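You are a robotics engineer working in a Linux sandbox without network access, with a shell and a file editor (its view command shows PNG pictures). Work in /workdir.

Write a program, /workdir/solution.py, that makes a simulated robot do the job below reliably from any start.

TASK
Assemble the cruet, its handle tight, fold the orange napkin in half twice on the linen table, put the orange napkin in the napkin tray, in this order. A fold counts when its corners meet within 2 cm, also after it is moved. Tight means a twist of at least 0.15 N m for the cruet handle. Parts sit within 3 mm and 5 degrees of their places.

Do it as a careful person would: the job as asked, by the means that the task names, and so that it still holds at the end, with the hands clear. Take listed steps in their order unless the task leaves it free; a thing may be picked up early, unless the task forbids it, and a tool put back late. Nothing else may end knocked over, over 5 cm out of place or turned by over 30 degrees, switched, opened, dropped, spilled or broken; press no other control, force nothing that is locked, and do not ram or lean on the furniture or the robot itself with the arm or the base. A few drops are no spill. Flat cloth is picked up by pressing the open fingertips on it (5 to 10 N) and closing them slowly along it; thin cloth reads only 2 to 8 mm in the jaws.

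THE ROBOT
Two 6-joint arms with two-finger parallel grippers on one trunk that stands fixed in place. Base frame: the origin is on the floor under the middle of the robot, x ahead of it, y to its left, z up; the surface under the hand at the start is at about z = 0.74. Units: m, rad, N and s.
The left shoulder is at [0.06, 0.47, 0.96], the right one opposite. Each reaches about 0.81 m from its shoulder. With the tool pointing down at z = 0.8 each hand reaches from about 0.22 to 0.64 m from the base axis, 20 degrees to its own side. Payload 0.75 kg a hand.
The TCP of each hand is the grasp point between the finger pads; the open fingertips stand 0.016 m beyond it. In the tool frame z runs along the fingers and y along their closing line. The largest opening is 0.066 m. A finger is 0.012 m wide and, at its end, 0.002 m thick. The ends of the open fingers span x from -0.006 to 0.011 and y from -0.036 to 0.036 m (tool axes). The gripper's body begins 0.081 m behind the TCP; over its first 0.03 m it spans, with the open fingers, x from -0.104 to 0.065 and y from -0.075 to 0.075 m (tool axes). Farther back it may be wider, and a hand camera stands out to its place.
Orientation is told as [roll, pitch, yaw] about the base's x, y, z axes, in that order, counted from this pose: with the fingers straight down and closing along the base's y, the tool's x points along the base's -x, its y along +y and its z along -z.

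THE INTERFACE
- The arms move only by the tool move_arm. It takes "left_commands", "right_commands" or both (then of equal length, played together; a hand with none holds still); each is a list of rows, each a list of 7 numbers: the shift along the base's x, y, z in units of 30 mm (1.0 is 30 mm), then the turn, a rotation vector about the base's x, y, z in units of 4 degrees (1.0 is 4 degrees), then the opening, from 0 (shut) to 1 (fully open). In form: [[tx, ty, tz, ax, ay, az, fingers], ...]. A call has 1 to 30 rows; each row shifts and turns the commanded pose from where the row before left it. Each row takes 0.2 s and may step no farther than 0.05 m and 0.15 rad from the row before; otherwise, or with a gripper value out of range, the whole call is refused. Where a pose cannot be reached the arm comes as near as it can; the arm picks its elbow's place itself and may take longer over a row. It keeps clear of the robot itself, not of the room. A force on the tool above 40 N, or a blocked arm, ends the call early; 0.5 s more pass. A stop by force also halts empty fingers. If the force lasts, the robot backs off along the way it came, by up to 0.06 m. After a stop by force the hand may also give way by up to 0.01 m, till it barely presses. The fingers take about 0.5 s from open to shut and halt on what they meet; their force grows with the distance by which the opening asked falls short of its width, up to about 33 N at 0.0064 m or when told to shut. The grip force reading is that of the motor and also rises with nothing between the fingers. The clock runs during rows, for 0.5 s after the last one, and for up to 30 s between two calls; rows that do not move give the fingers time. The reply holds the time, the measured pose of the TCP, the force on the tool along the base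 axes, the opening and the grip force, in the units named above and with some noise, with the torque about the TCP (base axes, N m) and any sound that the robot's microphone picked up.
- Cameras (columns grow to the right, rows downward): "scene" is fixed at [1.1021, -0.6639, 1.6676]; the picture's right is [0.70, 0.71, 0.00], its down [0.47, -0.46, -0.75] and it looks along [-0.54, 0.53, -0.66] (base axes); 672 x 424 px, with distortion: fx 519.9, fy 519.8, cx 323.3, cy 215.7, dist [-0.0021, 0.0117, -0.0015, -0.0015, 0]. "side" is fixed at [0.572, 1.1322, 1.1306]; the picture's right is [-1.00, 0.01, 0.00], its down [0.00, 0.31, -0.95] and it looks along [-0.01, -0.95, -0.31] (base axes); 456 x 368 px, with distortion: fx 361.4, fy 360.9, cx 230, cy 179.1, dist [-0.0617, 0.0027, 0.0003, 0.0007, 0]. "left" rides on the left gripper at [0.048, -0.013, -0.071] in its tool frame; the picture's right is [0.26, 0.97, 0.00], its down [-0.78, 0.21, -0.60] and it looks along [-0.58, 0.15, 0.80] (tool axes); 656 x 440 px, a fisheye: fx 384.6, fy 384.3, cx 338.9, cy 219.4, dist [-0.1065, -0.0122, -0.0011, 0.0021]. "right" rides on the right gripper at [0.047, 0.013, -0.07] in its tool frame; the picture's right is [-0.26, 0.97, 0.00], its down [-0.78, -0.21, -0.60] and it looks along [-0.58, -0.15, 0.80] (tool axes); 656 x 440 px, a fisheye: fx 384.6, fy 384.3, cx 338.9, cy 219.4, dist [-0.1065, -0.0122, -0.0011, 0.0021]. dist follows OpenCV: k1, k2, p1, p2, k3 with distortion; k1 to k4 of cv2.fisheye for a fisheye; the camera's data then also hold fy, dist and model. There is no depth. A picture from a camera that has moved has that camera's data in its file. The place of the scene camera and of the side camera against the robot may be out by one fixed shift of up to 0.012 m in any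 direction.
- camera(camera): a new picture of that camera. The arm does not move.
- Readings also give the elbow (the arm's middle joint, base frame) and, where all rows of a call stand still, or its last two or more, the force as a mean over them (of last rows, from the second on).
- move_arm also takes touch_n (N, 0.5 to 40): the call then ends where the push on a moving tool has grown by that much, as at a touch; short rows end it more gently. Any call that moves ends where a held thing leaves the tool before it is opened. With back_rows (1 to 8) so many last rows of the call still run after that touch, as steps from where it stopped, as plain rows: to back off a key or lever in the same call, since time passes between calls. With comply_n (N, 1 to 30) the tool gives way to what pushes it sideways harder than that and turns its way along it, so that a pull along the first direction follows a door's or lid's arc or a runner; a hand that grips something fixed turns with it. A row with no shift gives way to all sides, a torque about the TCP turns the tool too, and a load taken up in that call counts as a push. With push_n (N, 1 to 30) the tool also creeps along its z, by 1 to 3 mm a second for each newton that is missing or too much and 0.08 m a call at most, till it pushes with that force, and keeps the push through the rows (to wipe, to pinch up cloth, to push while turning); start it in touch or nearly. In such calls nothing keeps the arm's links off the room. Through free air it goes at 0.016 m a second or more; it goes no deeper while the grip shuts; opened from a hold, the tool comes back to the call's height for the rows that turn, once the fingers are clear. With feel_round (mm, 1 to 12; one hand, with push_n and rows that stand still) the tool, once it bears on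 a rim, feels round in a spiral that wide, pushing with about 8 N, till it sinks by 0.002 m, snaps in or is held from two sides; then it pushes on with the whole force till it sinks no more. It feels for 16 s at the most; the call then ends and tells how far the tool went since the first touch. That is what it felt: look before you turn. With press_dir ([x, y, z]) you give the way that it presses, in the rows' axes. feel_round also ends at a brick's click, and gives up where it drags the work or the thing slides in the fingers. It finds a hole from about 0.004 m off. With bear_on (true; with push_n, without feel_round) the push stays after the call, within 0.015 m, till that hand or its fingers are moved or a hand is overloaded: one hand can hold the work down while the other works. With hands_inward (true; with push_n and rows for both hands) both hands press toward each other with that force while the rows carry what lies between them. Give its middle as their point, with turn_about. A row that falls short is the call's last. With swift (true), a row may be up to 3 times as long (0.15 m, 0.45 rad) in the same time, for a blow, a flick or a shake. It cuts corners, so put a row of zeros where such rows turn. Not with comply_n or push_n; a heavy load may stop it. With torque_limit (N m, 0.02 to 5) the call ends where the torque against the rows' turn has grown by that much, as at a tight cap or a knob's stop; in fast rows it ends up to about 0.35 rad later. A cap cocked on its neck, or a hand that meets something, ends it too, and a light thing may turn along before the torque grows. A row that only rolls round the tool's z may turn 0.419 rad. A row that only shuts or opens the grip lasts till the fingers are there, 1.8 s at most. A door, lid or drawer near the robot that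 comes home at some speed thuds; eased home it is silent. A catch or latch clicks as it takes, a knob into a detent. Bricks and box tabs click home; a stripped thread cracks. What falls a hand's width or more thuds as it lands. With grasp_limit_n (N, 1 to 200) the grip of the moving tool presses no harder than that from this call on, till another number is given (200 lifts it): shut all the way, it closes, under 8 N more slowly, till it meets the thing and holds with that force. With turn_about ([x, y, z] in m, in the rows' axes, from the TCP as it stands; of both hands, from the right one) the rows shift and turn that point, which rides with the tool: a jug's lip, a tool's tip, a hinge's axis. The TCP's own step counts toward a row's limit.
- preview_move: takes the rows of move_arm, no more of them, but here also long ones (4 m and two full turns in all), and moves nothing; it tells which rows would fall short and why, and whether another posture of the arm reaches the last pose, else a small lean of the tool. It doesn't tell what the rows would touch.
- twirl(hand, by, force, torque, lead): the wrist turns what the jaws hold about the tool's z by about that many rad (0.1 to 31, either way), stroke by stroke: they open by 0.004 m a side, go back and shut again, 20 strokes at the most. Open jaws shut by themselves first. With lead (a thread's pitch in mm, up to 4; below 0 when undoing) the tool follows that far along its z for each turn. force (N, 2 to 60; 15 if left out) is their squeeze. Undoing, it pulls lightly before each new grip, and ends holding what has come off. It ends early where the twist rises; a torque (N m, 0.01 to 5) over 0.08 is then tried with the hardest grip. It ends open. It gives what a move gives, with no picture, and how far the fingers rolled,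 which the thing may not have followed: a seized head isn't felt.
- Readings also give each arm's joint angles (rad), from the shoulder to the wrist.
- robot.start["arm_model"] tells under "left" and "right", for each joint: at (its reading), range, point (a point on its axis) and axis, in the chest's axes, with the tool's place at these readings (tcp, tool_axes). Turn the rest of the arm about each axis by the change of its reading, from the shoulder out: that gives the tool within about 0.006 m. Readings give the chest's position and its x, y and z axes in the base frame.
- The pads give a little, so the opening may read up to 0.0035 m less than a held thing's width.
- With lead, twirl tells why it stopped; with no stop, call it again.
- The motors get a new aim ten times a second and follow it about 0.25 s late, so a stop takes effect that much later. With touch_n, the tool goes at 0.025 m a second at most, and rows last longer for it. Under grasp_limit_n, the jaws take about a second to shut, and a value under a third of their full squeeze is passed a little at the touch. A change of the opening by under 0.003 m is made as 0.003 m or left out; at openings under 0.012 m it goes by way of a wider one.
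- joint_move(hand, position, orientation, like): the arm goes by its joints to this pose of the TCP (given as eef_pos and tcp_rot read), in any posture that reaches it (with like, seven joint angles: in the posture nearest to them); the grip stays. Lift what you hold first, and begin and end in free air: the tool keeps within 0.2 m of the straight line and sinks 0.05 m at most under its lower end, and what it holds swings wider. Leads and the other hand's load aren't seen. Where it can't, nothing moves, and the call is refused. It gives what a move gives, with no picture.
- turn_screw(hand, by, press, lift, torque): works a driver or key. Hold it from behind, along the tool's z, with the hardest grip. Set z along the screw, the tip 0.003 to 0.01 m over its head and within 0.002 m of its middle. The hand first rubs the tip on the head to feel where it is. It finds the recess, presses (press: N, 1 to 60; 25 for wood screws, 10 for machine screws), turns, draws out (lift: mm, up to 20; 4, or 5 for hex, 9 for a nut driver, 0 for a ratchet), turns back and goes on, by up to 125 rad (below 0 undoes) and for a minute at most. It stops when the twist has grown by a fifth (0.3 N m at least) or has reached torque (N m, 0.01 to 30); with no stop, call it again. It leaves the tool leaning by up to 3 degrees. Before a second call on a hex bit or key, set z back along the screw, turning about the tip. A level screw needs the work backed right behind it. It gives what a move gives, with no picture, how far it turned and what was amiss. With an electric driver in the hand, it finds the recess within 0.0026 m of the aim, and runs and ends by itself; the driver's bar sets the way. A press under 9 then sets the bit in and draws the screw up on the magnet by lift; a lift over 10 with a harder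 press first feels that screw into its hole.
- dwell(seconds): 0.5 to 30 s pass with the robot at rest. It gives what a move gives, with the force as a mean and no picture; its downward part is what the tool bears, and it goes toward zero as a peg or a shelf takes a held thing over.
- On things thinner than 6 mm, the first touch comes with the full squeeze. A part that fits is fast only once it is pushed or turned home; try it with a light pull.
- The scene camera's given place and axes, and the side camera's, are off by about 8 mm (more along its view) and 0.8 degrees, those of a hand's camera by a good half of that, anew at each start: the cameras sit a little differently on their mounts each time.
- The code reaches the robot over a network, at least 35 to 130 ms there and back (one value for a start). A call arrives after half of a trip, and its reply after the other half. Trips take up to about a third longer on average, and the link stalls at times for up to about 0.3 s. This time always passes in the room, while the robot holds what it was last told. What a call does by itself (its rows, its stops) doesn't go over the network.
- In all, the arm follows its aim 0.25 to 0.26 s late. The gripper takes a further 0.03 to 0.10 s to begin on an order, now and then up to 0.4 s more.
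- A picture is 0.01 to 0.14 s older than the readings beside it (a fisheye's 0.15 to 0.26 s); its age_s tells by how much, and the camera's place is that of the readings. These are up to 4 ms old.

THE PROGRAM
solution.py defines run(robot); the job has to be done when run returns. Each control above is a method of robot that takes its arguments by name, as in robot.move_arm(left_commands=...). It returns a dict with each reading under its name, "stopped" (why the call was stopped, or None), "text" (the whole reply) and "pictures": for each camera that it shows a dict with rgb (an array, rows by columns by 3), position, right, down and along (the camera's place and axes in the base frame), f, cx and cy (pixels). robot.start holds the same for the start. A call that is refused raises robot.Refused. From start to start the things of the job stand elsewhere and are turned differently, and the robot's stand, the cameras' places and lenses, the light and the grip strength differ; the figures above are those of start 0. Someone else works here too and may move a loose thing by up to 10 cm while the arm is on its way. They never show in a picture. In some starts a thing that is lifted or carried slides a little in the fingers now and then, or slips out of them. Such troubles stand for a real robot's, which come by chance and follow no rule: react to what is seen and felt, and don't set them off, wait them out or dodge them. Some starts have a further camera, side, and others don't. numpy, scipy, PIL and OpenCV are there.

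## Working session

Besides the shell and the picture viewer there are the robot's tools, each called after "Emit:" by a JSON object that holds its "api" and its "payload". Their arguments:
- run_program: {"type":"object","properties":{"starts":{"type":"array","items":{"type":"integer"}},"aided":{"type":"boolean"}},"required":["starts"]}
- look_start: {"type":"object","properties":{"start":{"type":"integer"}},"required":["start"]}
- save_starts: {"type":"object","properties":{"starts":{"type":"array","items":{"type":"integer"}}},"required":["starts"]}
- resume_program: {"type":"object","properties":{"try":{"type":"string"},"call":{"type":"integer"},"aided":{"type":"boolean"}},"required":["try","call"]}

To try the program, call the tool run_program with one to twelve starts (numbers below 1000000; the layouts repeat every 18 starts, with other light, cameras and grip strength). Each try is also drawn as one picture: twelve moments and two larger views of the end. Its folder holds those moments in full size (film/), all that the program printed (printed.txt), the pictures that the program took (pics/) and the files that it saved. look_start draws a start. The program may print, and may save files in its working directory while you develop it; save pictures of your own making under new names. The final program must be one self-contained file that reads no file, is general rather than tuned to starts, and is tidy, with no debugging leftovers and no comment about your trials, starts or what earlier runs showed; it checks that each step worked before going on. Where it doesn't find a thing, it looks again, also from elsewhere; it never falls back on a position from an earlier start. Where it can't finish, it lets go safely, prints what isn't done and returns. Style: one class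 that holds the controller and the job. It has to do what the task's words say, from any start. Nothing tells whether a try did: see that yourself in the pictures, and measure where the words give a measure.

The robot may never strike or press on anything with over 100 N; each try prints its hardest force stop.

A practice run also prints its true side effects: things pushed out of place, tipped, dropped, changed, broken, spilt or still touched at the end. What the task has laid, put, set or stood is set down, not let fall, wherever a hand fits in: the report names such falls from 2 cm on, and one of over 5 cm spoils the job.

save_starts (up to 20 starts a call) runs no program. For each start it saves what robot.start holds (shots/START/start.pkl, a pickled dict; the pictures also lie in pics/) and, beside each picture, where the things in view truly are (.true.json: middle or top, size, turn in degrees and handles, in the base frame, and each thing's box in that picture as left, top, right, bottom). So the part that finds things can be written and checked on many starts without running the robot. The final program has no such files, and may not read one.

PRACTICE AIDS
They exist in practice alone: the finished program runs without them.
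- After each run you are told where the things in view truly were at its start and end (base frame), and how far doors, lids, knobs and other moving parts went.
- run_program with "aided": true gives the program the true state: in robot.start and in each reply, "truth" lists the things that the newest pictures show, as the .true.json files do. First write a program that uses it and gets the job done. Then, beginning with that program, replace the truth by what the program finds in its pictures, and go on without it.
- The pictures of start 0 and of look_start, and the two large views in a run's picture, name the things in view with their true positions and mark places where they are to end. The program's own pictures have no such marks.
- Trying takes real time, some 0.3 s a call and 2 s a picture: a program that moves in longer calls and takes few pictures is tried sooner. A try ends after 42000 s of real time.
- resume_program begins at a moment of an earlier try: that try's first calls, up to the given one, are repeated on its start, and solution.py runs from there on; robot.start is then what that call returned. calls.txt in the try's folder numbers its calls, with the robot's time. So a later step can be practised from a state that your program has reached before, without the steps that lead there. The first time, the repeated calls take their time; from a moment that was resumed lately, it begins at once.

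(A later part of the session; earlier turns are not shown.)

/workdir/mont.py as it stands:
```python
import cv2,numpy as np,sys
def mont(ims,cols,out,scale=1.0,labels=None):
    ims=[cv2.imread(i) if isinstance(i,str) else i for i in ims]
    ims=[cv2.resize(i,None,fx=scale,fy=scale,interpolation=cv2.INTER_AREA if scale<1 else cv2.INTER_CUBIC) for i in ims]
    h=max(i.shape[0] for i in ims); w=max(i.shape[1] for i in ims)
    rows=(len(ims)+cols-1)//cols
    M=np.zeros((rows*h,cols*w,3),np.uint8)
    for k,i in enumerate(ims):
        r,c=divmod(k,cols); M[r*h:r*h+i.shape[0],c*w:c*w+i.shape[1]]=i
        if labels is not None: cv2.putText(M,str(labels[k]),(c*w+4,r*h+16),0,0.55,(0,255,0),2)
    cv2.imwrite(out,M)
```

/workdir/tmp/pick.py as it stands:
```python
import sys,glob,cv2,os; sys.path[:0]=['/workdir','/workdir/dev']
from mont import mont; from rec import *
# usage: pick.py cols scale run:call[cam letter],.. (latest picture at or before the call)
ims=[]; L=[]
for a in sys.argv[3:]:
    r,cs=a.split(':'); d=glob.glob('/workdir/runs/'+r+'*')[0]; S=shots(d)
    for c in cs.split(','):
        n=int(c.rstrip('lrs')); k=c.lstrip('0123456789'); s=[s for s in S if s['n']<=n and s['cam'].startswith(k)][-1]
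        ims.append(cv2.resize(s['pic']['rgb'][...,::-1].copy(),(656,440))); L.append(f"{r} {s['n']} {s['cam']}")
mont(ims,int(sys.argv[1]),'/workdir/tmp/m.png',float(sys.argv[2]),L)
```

```bash
cd /workdir; tail -22 runs/207_start62/out.txt; for r in runs/189* runs/200* runs/204* runs/207*; do echo -n "${r:5:3}${r: -2} "; grep "## fold2\|## held4\|## tray" $r/out.txt | tail -3 | sed 's/.*## //; s/span [0-9.]*//; s/ z \[[^]]*\]//' | tr '\n' '|'; echo; done
```

```text
SAVED held2 call 438
[446] fit 1.03 moved [18,-29] -70 true 1[-4,4] 2[0,0]
[450] fit 1.12 moved [-2,6] 102 true 1[-2,7] 2[3,3]
[452] drop w[22,26] r 0[-9,0,-31] 3[-6,1,-32] at[-18,12,7] l  at[-17,142,11] [[12,9,2],[18,6,1]]
[455] ## fold2 span 0.134 3-2[-5,-12] 0-2[-4,-12] 1-2[-7,3] z [4,2,1,5] gap 15 top 17
SAVED fold2 call 455
[461] found [[334,20],[322,-150],[500,-170],[506,14]] size [195,194] yaw -0.12 fill 0.92 err [4]
[464] tray 0.76 [443,321,770] 91 ('[445,320,755]', -90.0)
[470] found [[336,22],[328,-152],[500,-170],[506,14]] size [196,193] yaw -0.13 fill 0.92 err [4]
[473] unmoved 0.036 0.96
[479] shut w[403,92] r 
[480] ## held3 3-2[-5,-10] 0-2[-5,-10] 1-2[-7,3] z [3,2,1,4] gap 13 top 24
[485] margin 21 moved -13 tip [27,-85,8]
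[486] shut w[22,89] l 
[488] drop w[22,89] r  at[-134,123,21] 
[493] ## held4 3-2[-7,-9] 0-2[-4,-8] 1-2[-7,3] z [3,2,1,4] gap 12 top 29
SAVED held4 call 493
[496] drop w[22,503] l  at[-146,517,13] 
[501] ## tray 3-2[18,-4] 0-2[23,-3] 1-2[25,9] z [11,6,6,10] gap 27 top 32
[0.445, 0.32, 0.755] [[-90,-88,-23],[83,-89,-19],[81,83,-9],[-88,89,-21]]
[507] found [[360,412],[356,236],[532,262],[538,410]] size [184,186] yaw 0.0 fill 0.92 err [18]
The cruet is assembled and the folded napkin lies in its tray.
18933 fold2  3-2[-6,-4] 0-2[-2,-2] 1-2[2,2] gap 10 top 13|held4 3-2[-7,-4] 0-2[-3,-2] 1-2[1,3] gap 12 top 38|tray 3-2[-8,-3] 0-2[-2,1] 1-2[3,5] gap 14 top 24|
18940 fold2  3-2[-1,-2] 0-2[4,-4] 1-2[-3,-1] gap 8 top 18|held4 3-2[-5,-1] 0-2[1,-2] 1-2[-3,-1] gap 6 top 32|tray 3-2[-4,-1] 0-2[3,1] 1-2[-2,2] gap 7 top 19|
18941 fold2  3-2[-2,-8] 0-2[7,1] 1-2[-4,-4] gap 15 top 20|held4 3-2[-5,3] 0-2[7,7] 1-2[-4,-3] gap 17 top 33|tray 3-2[-7,4] 0-2[6,10] 1-2[-3,0] gap 15 top 25|
18942 fold2  3-2[-3,-7] 0-2[7,3] 1-2[-1,-1] gap 15 top 27|held4 3-2[-8,2] 0-2[4,11] 1-2[-1,0] gap 15 top 33|tray 3-2[-13,1] 0-2[3,10] 1-2[-2,0] gap 18 top 26|
18943 fold2  3-2[-7,-6] 0-2[-3,-3] 1-2[2,2] gap 12 top 15|held4 3-2[-9,-2] 0-2[-3,1] 1-2[2,2] gap 11 top 36|tray 3-2[-9,-1] 0-2[-3,3] 1-2[2,3] gap 12 top 26|
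18944 fold2  3-2[-2,-13] 0-2[3,-12] 1-2[2,6] gap 19 top 18|held4 3-2[-7,-2] 0-2[0,-2] 1-2[3,8] gap 14 top 35|tray 3-2[-5,2] 0-2[1,4] 1-2[4,10] gap 12 top 27|
18945 fold2  3-2[-3,-16] 0-2[-2,-12] 1-2[2,9] gap 26 top 17|held4 3-2[-8,-13] 0-2[-5,-8] 1-2[2,9] gap 23 top 32|tray 3-2[-9,-8] 0-2[-5,-4] 1-2[4,11] gap 23 top 26|
18946 fold2  3-2[0,-10] 0-2[1,-10] 1-2[-1,6] gap 16 top 19|held4 3-2[-7,-3] 0-2[-2,-3] 1-2[0,5] gap 11 top 32|tray 3-2[-6,-1] 0-2[-1,0] 1-2[3,8] gap 13 top 26|
20047 fold2  3-2[-4,-17] 0-2[6,-8] 1-2[-3,-2] gap 17 top 21|held4 3-2[-4,-16] 0-2[6,-6] 1-2[-2,-3] gap 16 top 35|tray 3-2[-10,-15] 0-2[5,-5] 1-2[-3,0] gap 18 top 26|
20048 fold2  3-2[8,7] 0-2[11,5] 1-2[-3,-3] gap 17 top 18|held4 3-2[7,4] 0-2[12,4] 1-2[-3,-2] gap 17 top 41|tray 3-2[6,1] 0-2[12,4] 1-2[-2,2] gap 14 top 25|
20049 fold2  3-2[6,-5] 0-2[12,-4] 1-2[-3,-2] gap 15 top 19|held4 3-2[7,-4] 0-2[12,-4] 1-2[-2,-3] gap 15 top 35|tray 3-2[6,-5] 0-2[13,-3] 1-2[-2,0] gap 15 top 26|
20050 fold2  3-2[1,4] 0-2[1,5] 1-2[-3,-1] gap 8 top 19|held4 3-2[-2,7] 0-2[0,7] 1-2[-3,-1] gap 9 top 35|tray 3-2[-4,6] 0-2[1,8] 1-2[-3,1] gap 9 top 23|
20051 fold2  3-2[-15,-46] 0-2[-3,-24] 1-2[-7,-1] gap 49 top 22|
20052 fold2  3-2[5,-7] 0-2[23,4] 1-2[-5,-2] gap 28 top 25|held4 3-2[6,-7] 0-2[25,3] 1-2[-4,-1] gap 29 top 30|tray 3-2[3,-5] 0-2[25,7] 1-2[-4,3] gap 29 top 28|
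20053 fold2  3-2[-1,-15] 0-2[1,-9] 1-2[-3,0] gap 15 top 17|held4 3-2[-7,-6] 0-2[-2,-4] 1-2[-3,0] gap 9 top 39|tray 3-2[-7,-3] 0-2[-1,-1] 1-2[-2,2] gap 8 top 24|
20054 fold2  3-2[-5,-20] 0-2[7,-13] 1-2[-6,-7] gap 21 top 20|held4 3-2[-8,-18] 0-2[7,-10] 1-2[-6,-6] gap 20 top 39|tray 3-2[-15,-21] 0-2[5,-11] 1-2[-7,-4] gap 26 top 25|
20450 fold2  3-2[-1,-11] 0-2[4,-10] 1-2[-1,-3] gap 11 top 18|held4 3-2[-5,-6] 0-2[1,-6] 1-2[-1,-2] gap 8 top 38|tray 3-2[-5,-5] 0-2[3,-3] 1-2[0,1] gap 8 top 24|
20452 fold2  3-2[6,-9] 0-2[11,-9] 1-2[-3,-1] gap 16 top 20|held4 3-2[4,-7] 0-2[10,-7] 1-2[-3,0] gap 15 top 36|tray 3-2[-2,-11] 0-2[8,-8] 1-2[-3,2] gap 15 top 30|
20454 fold2  3-2[-153,136] 0-2[25,97] 1-2[39,60] gap 206 top 32|
20455 
20456 fold2  3-2[2,-4] 0-2[7,-2] 1-2[-4,-2] gap 11 top 16|held4 3-2[-1,0] 0-2[5,1] 1-2[-4,-2] gap 10 top 32|tray 3-2[-4,-1] 0-2[1,0] 1-2[-4,1] gap 9 top 45|
20457 fold2  3-2[0,-9] 0-2[7,-5] 1-2[-5,-4] gap 13 top 20|held4 3-2[-3,-6] 0-2[6,-2] 1-2[-5,-4] gap 13 top 31|tray 3-2[-5,-1] 0-2[6,2] 1-2[-4,0] gap 11 top 26|
20755 fold2  3-2[3,6] 0-2[13,13] 1-2[-5,-5] gap 26 top 25|held4 3-2[2,7] 0-2[14,15] 1-2[-6,-6] gap 29 top 34|tray 3-2[1,7] 0-2[16,18] 1-2[-4,-1] gap 28 top 25|
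20758 fold2  3-2[-33,-9] 0-2[-21,11] 1-2[-14,1] gap 35 top 22|held4 3-2[-31,-9] 0-2[0,13] 1-2[-13,-1] gap 39 top 51|tray 3-2[-37,-17] 0-2[43,19] 1-2[-13,0] gap 88 top 47|
20759 fold2  3-2[-1,-3] 0-2[11,15] 1-2[-8,-6] gap 28 top 21|held4 3-2[-1,-3] 0-2[11,15] 1-2[-8,-6] gap 28 top 39|tray 3-2[-4,-5] 0-2[11,15] 1-2[-8,-3] gap 26 top 28|
20760 fold2  3-2[-6,-13] 0-2[6,0] 1-2[-5,-2] gap 18 top 21|held4 3-2[-8,-8] 0-2[5,3] 1-2[-4,-2] gap 18 top 32|tray 3-2[-12,-6] 0-2[5,4] 1-2[-4,0] gap 20 top 23|
20761 fold2  3-2[-2,-2] 0-2[1,3] 1-2[-2,-2] gap 6 top 18|held4 3-2[-5,4] 0-2[0,6] 1-2[-2,-2] gap 8 top 35|tray 3-2[-5,6] 0-2[3,9] 1-2[-1,1] gap 10 top 20|
20762 fold2  3-2[-5,-12] 0-2[-4,-12] 1-2[-7,3] gap 15 top 17|held4 3-2[-7,-9] 0-2[-4,-8] 1-2[-7,3] gap 12 top 29|tray 3-2[18,-4] 0-2[23,-3] 1-2[25,9] gap 27 top 32|
20763 
20764 fold2  3-2[4,8] 0-2[11,10] 1-2[-4,-2] gap 19 top 20|held4 3-2[1,10] 0-2[10,11] 1-2[-4,-2] gap 19 top 32|tray 3-2[0,8] 0-2[12,11] 1-2[-2,1] gap 17 top 26|
```

```bash
cd /workdir && rm -f tmp/m.png; A=""; for r in 207_start62 207_start61 207_start64 204_start56 204_start50 200_start49; do n=$(grep "## tray" runs/$r/out.txt | sed 's/\].*//; s/\[//'); A="$A $r:$((n-1))"; done; python3 tmp/pick.py 3 0.8 $A
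```

```text
(no output)
```

View /workdir/tmp/m.png

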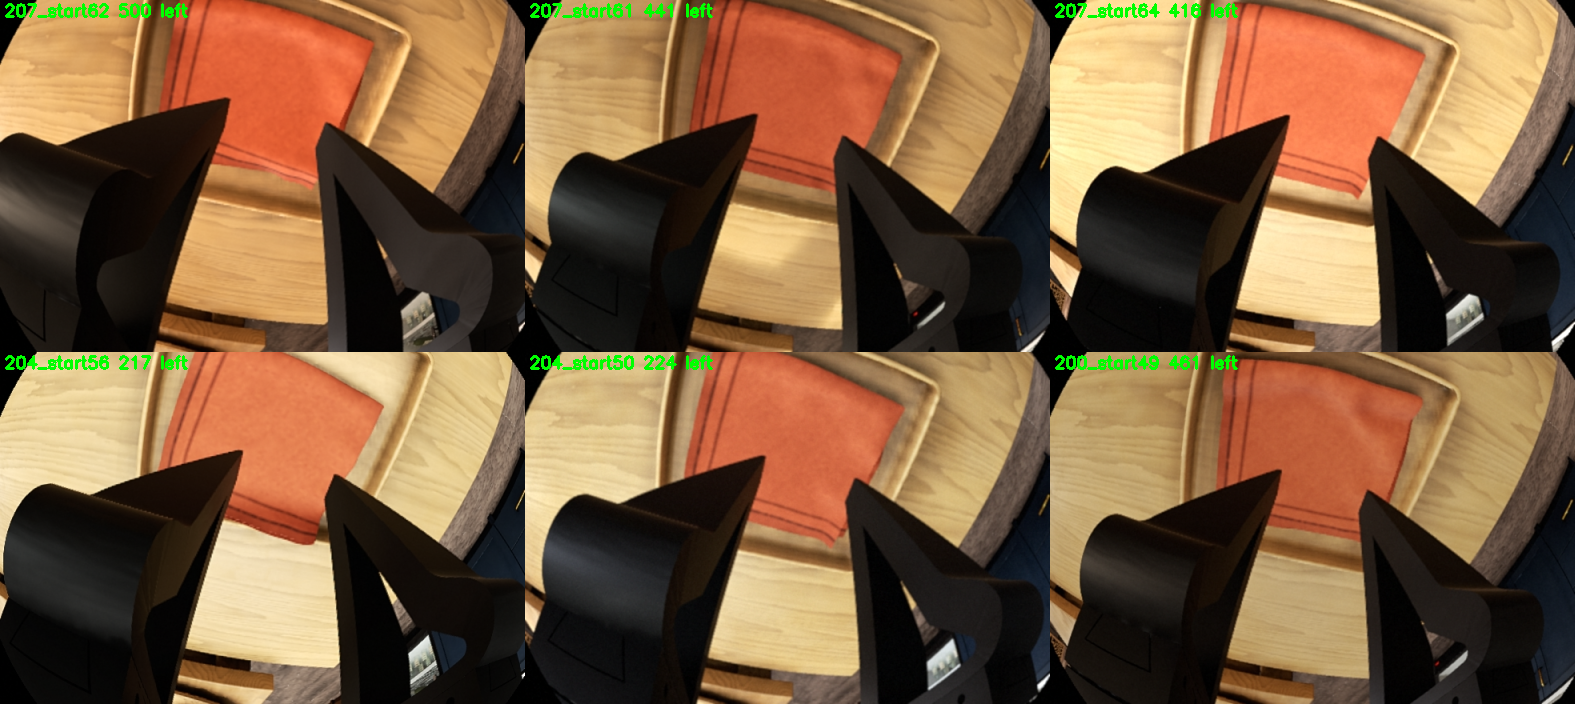

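```bash
cd /workdir && for r in runs/186* runs/189* runs/200* runs/204* runs/207*; do echo -n "${r:5:3}${r: -2} "; grep -B1 -A7 "## held3" $r/out.txt | grep "shut\|margin\|drop" | tail -5 | sed 's/\[[0-9]*\] //; s/margin.*tip/tip/; s/ at.*//' | tr '\n' '|'; echo; done; grep -n camera runs/207_start62/calls.txt | sed -n '/:4[789][0-9] /p' | cut -d' ' -f1 | tr '\n' ' '
```

```text
18631 shut w[402,24] r |tip [27,-85,8]|shut w[27,24] l |drop w[27,24] r |drop w[24,495] l |
18632 shut w[403,34] r |tip [27,-85,9]|shut w[23,27] l |drop w[23,27] r |drop w[23,502] l |
18633 
18635 shut w[399,84] r |tip [28,-85,9]|shut w[27,80] l |drop w[27,80] r |drop w[23,504] l |
18636 shut w[398,25] r |tip [27,-85,7]|shut w[25,25] l |drop w[25,25] r |drop w[25,499] l |
18637 shut w[403,22] r |tip [28,-86,8]|shut w[26,22] l |drop w[26,22] r |drop w[26,500] l |
18638 shut w[396,30] r |tip [27,-85,9]|shut w[26,30] l |drop w[26,30] r |drop w[26,503] l |
18639 shut w[401,87] r |tip [27,-86,8]|shut w[24,83] l |drop w[24,83] r |drop w[24,503] l |
18933 shut w[403,101] r |tip [27,-85,9]|shut w[27,99] l |drop w[27,99] r |drop w[29,498] l |
18940 shut w[400,85] r |tip [27,-85,8]|shut w[26,79] l |drop w[26,79] r |drop w[23,499] l |
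18941 shut w[401,70] r |tip [29,-86,9]|shut w[24,26] l |drop w[24,26] r |drop w[24,503] l |
18942 shut w[398,75] r |tip [28,-85,10]|shut w[24,61] l |drop w[24,61] r |drop w[22,501] l |
18943 shut w[400,90] r |tip [28,-86,8]|shut w[28,28] l |drop w[28,28] r |drop w[28,504] l |
18944 shut w[396,84] r |tip [28,-85,9]|shut w[31,84] l |drop w[31,84] r |drop w[29,504] l |
18945 shut w[405,83] r |tip [28,-85,9]|shut w[30,82] l |drop w[30,82] r |drop w[30,504] l |
18946 shut w[398,83] r |tip [27,-85,8]|shut w[37,83] l |drop w[37,83] r |drop w[37,501] l |
20047 shut w[397,80] r |tip [28,-85,9]|shut w[29,74] l |drop w[29,74] r |drop w[32,506] l |
20048 shut w[405,66] r |tip [27,-86,8]|shut w[24,63] l |drop w[24,63] r |drop w[24,501] l |
20049 shut w[397,105] r |tip [28,-86,8]|shut w[28,102] l |drop w[28,102] r |drop w[31,502] l |
20050 shut w[399,87] r |tip [28,-85,7]|shut w[27,85] l |drop w[27,85] r |drop w[24,503] l |
20051 
20052 shut w[400,101] r |tip [27,-85,8]|shut w[32,85] l |drop w[32,85] r |drop w[34,499] l |
20053 shut w[400,86] r |tip [28,-85,8]|shut w[26,81] l |drop w[26,81] r |drop w[23,502] l |
20054 shut w[400,69] r |tip [28,-86,8]|shut w[25,26] l |drop w[25,26] r |drop w[25,497] l |
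20450 shut w[402,88] r |tip [28,-86,8]|shut w[25,85] l |drop w[25,85] r |drop w[32,505] l |
20452 shut w[402,24] r |tip [29,-85,8]|shut w[27,24] l |drop w[27,24] r |drop w[24,499] l |
20454 
20455 
20456 shut w[397,90] r |tip [28,-85,8]|shut w[26,90] l |drop w[26,90] r |drop w[23,505] l |
20457 shut w[401,88] r |tip [28,-85,8]|shut w[24,85] l |drop w[24,85] r |drop w[24,496] l |
20755 shut w[402,79] r |tip [28,-85,8]|shut w[27,76] l |drop w[27,76] r |drop w[25,499] l |
20758 shut w[398,71] r |tip [29,-86,8]|shut w[32,26] l |drop w[32,26] r |drop w[29,502] l |
20759 shut w[403,35] r |tip [30,-85,9]|shut w[25,33] l |drop w[25,33] r |drop w[29,497] l |
20760 shut w[400,85] r |tip [29,-86,8]|shut w[23,83] l |drop w[23,83] r |drop w[23,497] l |
20761 shut w[399,86] r |tip [27,-85,7]|shut w[23,82] l |drop w[23,82] r |drop w[23,496] l |
20762 shut w[403,92] r |tip [27,-85,8]|shut w[22,89] l |drop w[22,89] r |drop w[22,503] l |
20763 
20764 shut w[396,99] r |tip [29,-88,10]|shut w[24,99] l |drop w[24,99] r |drop w[24,496] l |
470:470 472:472 473:473 480:480 487:487 488:488 492:492 493:493 496:496 
```

```bash
cd /workdir && rm -f tmp/m.png; cat tmp/zc.py | head -20; python3 tmp/zc.py 4 380 207_start62:467,480,487,493,496,501 207_start61:$(grep "## held3\|## held4" runs/207_start61/out.txt | sed 's/\].*//; s/\[//' | tr '\n' ',' | sed 's/,$//')
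```

```text
import sys,glob,cv2; sys.path[:0]=['/workdir','/workdir/dev']
import numpy as np
from mont import mont; from rec import *
# usage: zc.py cols size run:call,call ... -> crops round the orange patch
ims=[]; L=[]; Z=int(sys.argv[2])
for a in sys.argv[3:]:
    r,cs=a.split(':'); d=glob.glob('/workdir/runs/'+r+'*')[0]; A=shots(d); S={s['n']:s for s in A}
    for c in cs.split(','):
        s=S[int(c)] if c[0].isdigit() else [x for x in A if x['cam'][0]==c[0]][-int(c[1:] or 1)]
        im=s['pic']['rgb']; h=cv2.cvtColor(cv2.GaussianBlur(im,(0,0),1.5),cv2.COLOR_RGB2HSV); m=((h[...,0]<12)&(h[...,0]>1)&(h[...,1]>125)&(h[...,2]>110)).astype(np.uint8)
        n,l,st,_=cv2.connectedComponentsWithStats(cv2.morphologyEx(m,cv2.MORPH_OPEN,np.ones((5,5))))
        x,y,w,hh=st[1+st[1:,4].argmax(),:4] if n>1 else (0,0,im.shape[1],im.shape[0]); R=int(max(w,hh)*.62)+8
        ims.append(cv2.resize(cv2.getRectSubPix(im[...,::-1].copy(),(2*R,2*R),(float(x+w/2),float(y+hh/2))),(Z,Z),interpolation=cv2.INTER_CUBIC)); L.append(f"{r} {s['n']} {s['cam'][0]}")
mont(ims,int(sys.argv[1]),'/workdir/tmp/m.png',1.,L)Traceback (most recent call last):
  File "/workdir/tmp/zc.py", line 9, in <module>
    s=S[int(c)] if c[0].isdigit() else [x for x in A if x['cam'][0]==c[0]][-int(c[1:] or 1)]
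      ~^^^^^^^^
KeyError: 467
```

View /workdir/tmp/m.png

```text
The path /workdir/tmp/m.png does not exist. Please provide a valid path.
```

```bash
cd /workdir && rm -f tmp/m.png; python3 tmp/zc.py 4 380 207_start62:470,480,487,493,496,501 207_start61:$(grep "## held3\|## held4" runs/207_start61/out.txt | sed 's/\].*//; s/\[//' | tr '\n' ',' | sed 's/,$//')
```

```text
(no output)
```

View /workdir/tmp/m.png

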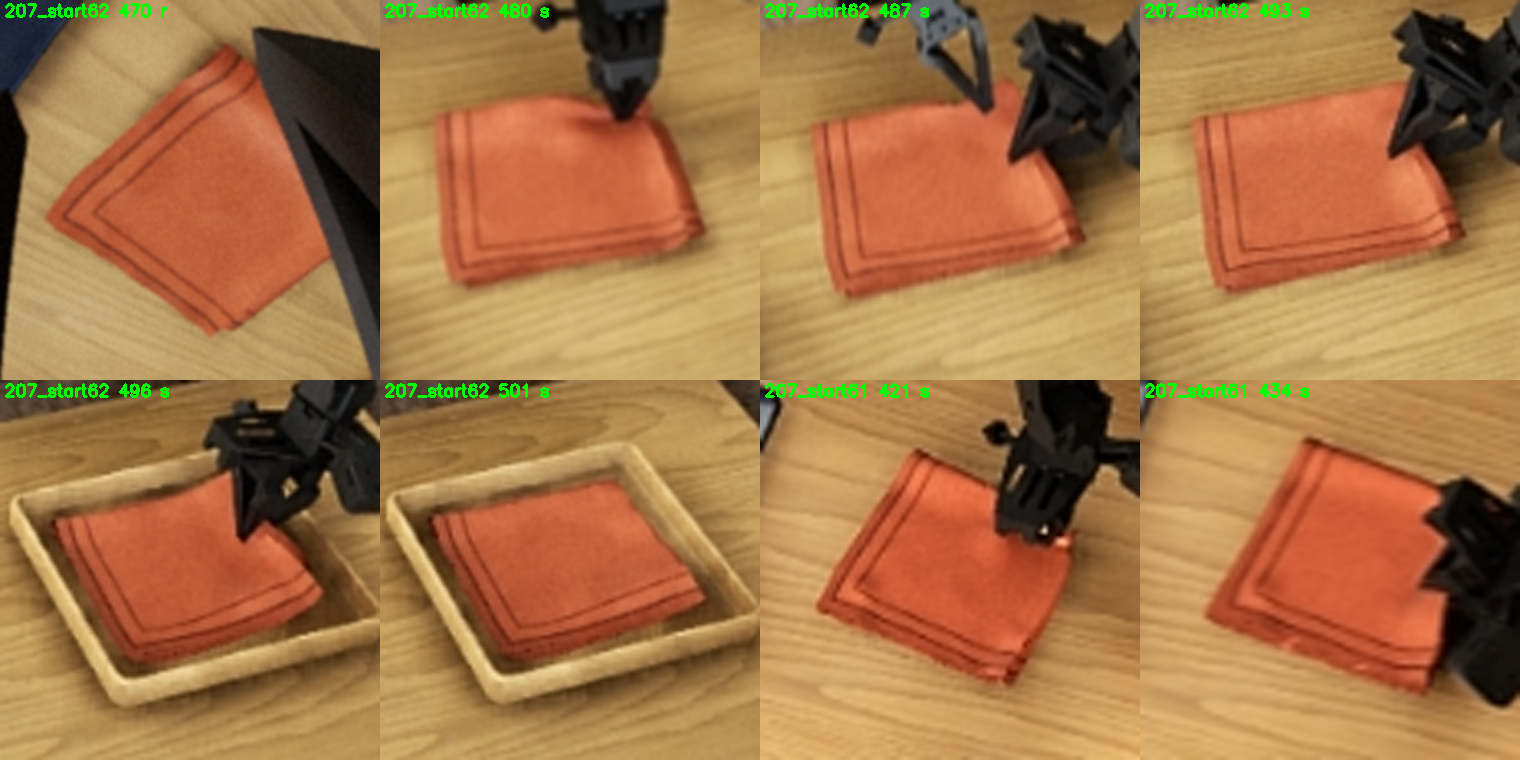

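```bash
cd /workdir && for r in runs/200* runs/204* runs/207*; do echo -n "${r:5:3}${r: -2} "; grep -B4 "## fold1" $r/out.txt | tail -5 | sed 's/\[[0-9]*\] //; s/fit [0-9.]* moved \S* \S* true//; s/ *## //; s/ tips.*//; s/drop w\S*//; s/ z .*top/ top/' | tr '\n' '|'; echo; done
```

```text
20047  3[4,-2] 2[2,-1]| 3[3,0] 2[2,0]|creep [1,-6] fold at [166,172]| r 1[14,1,-32] at[31,-159,12] l 0[9,1,-31] at[24,157,14] |fold1 0-3[-7,-4] 1-2[3,-3] top 8|
20048  3[1,0] 2[1,1]| 3[1,1] 2[0,1]|creep [-1,-3] fold at [167,175]| r 1[5,3,-28] at[29,-165,13] l 0[9,-1,-29] at[25,161,15] |fold1 0-3[-5,-3] 1-2[0,0] top 7|
20049  3[1,2] 2[4,3]| 3[0,2] 2[4,2]|creep [1,-3] fold at [166,168]| r 1[5,-2,-31] at[28,-156,13] l 0[22,-4,-28] at[25,153,14] |fold1 0-3[-4,-1] 1-2[-2,3] top 5|
20050  3[4,0] 2[2,2]| 3[4,1] 2[3,2]|creep [-9,-3] fold at [165,172]| r 1[22,3,-28] at[30,-154,14] l 0[9,1,-30] at[34,158,15] |fold1 0-3[-6,-5] 1-2[1,-2] top 5|
20051  3[-2,-2] 2[-1,-1]| 3[-1,-1] 2[-2,-2]|creep [-9,-7] fold at [175,182]| r 1[19,6,-30] at[33,-155,13] l 0[10,-4,-30] at[33,158,13] |fold1 0-3[1,-3] 1-2[5,0] top 10|
20052  3[3,3] 2[2,3]| 3[1,2] 2[2,3]|creep [1,-8] fold at [165,183]| r 1[18,4,-27] at[32,-155,14] l 0[18,-1,-29] at[25,151,14] |fold1 0-3[-6,-5] 1-2[3,-2] top 8|
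20053  3[2,1] 2[4,2]| 3[1,1] 2[3,1]|creep [-8,-8] fold at [166,175]| r 1[19,2,-27] at[31,-157,13] l 0[8,-1,-31] at[33,159,15] |fold1 0-3[-6,-5] 1-2[1,-2] top 5|
20054  3[3,-4] 2[1,-2]| 3[3,-2] 2[10,-3]|creep [-2,-11] fold at [167,175]| r 1[8,2,-30] at[36,-163,12] l 0[10,0,-31] at[27,160,13] |fold1 0-3[-6,-2] 1-2[-1,1] top 5|
20450  3[3,1] 2[2,1]| 3[4,4] 2[1,2]|creep [-11,-1] fold at [167,180]| r 1[20,4,-27] at[27,-153,15] l 0[10,1,-30] at[36,160,14] |fold1 0-3[-3,-4] 1-2[-3,2] top 9|
20452  3[2,-1] 2[0,2]| 3[2,0] 2[1,1]|creep [0,-15] fold at [168,175]| r 1[16,5,-32] at[40,-154,15] l 0[7,1,-28] at[25,163,15] |fold1 0-3[-4,-2] 1-2[1,2] top 5|
20454 NO FIT [[93,175,15],[56,-179,46],[-24,-120,1],[36,129,2]]|NO FIT [[72,178,3],[36,-178,20],[-10,-120,1],[49,118,1]]|creep [-14,-14] fold at [167,167]| r 1[20,3,-14] at[216,-326,12] l  at[-24,-124,14] |fold1 0-3[-32,46] 1-2[90,27] top 31|
20455 
20456  3[-7,1] 2[-1,2]| 0[12,5] 3[-6,1] 2[-1,2]|creep [-2,-2] fold at [172,171]| r 1[13,5,-29] at[28,-155,13] l 0[22,-14,-22] at[28,154,15] |fold1 0-3[0,2] 1-2[-1,4] top 6|
20457  3[5,-1] 2[2,0]| 3[5,-1] 2[2,1]|creep [-2,0] fold at [169,191]| r 1[15,2,-30] at[26,-153,13] l 0[18,2,-24] at[26,157,14] |fold1 0-3[-1,2] 1-2[-4,4] top 12|
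20755  3[2,-1] 2[3,-1]| 3[2,-1] 2[0,0]|creep [-11,-1] fold at [166,189]| r 1[15,3,-29] at[26,-161,13] l 0[4,-1,-28] at[35,161,16] |fold1 0-3[-7,-5] 1-2[-1,-3] top 9|
20758  3[5,1] 2[2,1]| 3[3,1] 2[3,-1]|creep [0,-13] fold at [165,166]| r 1[19,6,-3] at[39,-155,13] l 0[7,3,-29] at[25,163,14] |fold1 0-3[-4,-3] 1-2[17,2] top 17|
20759  3[3,-1] 2[-2,0]| 3[2,1] 2[-2,1]|creep [-10,-2] fold at [168,165]| r 1[16,5,-32] at[27,-155,13] l 0[9,0,-31] at[35,162,16] |fold1 0-3[-5,-2] 1-2[0,-1] top 5|
20760  3[2,1] 2[0,2]| 3[3,2] 2[-1,2]|creep [-1,-3] fold at [167,169]| r 1[15,2,-29] at[29,-159,13] l 0[13,0,-32] at[27,156,13] |fold1 0-3[-6,-4] 1-2[1,-2] top 7|
20761  3[2,0] 2[2,1]| 3[1,-1] 2[2,0]|creep [0,-2] fold at [166,169]| r 1[15,0,-27] at[27,-159,14] l 0[19,-2,-33] at[25,149,15] |fold1 0-3[-5,-2] 1-2[-1,0] top 5|
20762  3[-2,0] 2[0,2]| 3[-2,0] 2[0,-1]|creep [1,-7] fold at [163,175]| r 1[12,1,-32] at[35,-159,12] l 0[16,-1,-18] at[25,161,15] |fold1 0-3[-1,-2] 1-2[4,4] top 10|
20763  3[3,2] 2[1,2]| 3[3,1] 2[3,0]|creep [-13,-5] fold at [191,176]| r 1[8,1,-26] at[30,-158,11] l 0[21,-2,-27] at[37,154,15] |fold1 0-3[7,2] 1-2[0,6] top 13|
20764  3[-1,-3] 2[-4,-1]| 3[-1,-3] 2[-4,-2]|creep [0,-2] fold at [169,167]| r 1[15,6,-30] at[28,-156,15] l 0[18,-4,-25] at[27,153,15] |fold1 0-3[-3,1] 1-2[0,2] top 5|
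```

```bash
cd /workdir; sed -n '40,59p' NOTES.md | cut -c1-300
```

```text
(no output)
```

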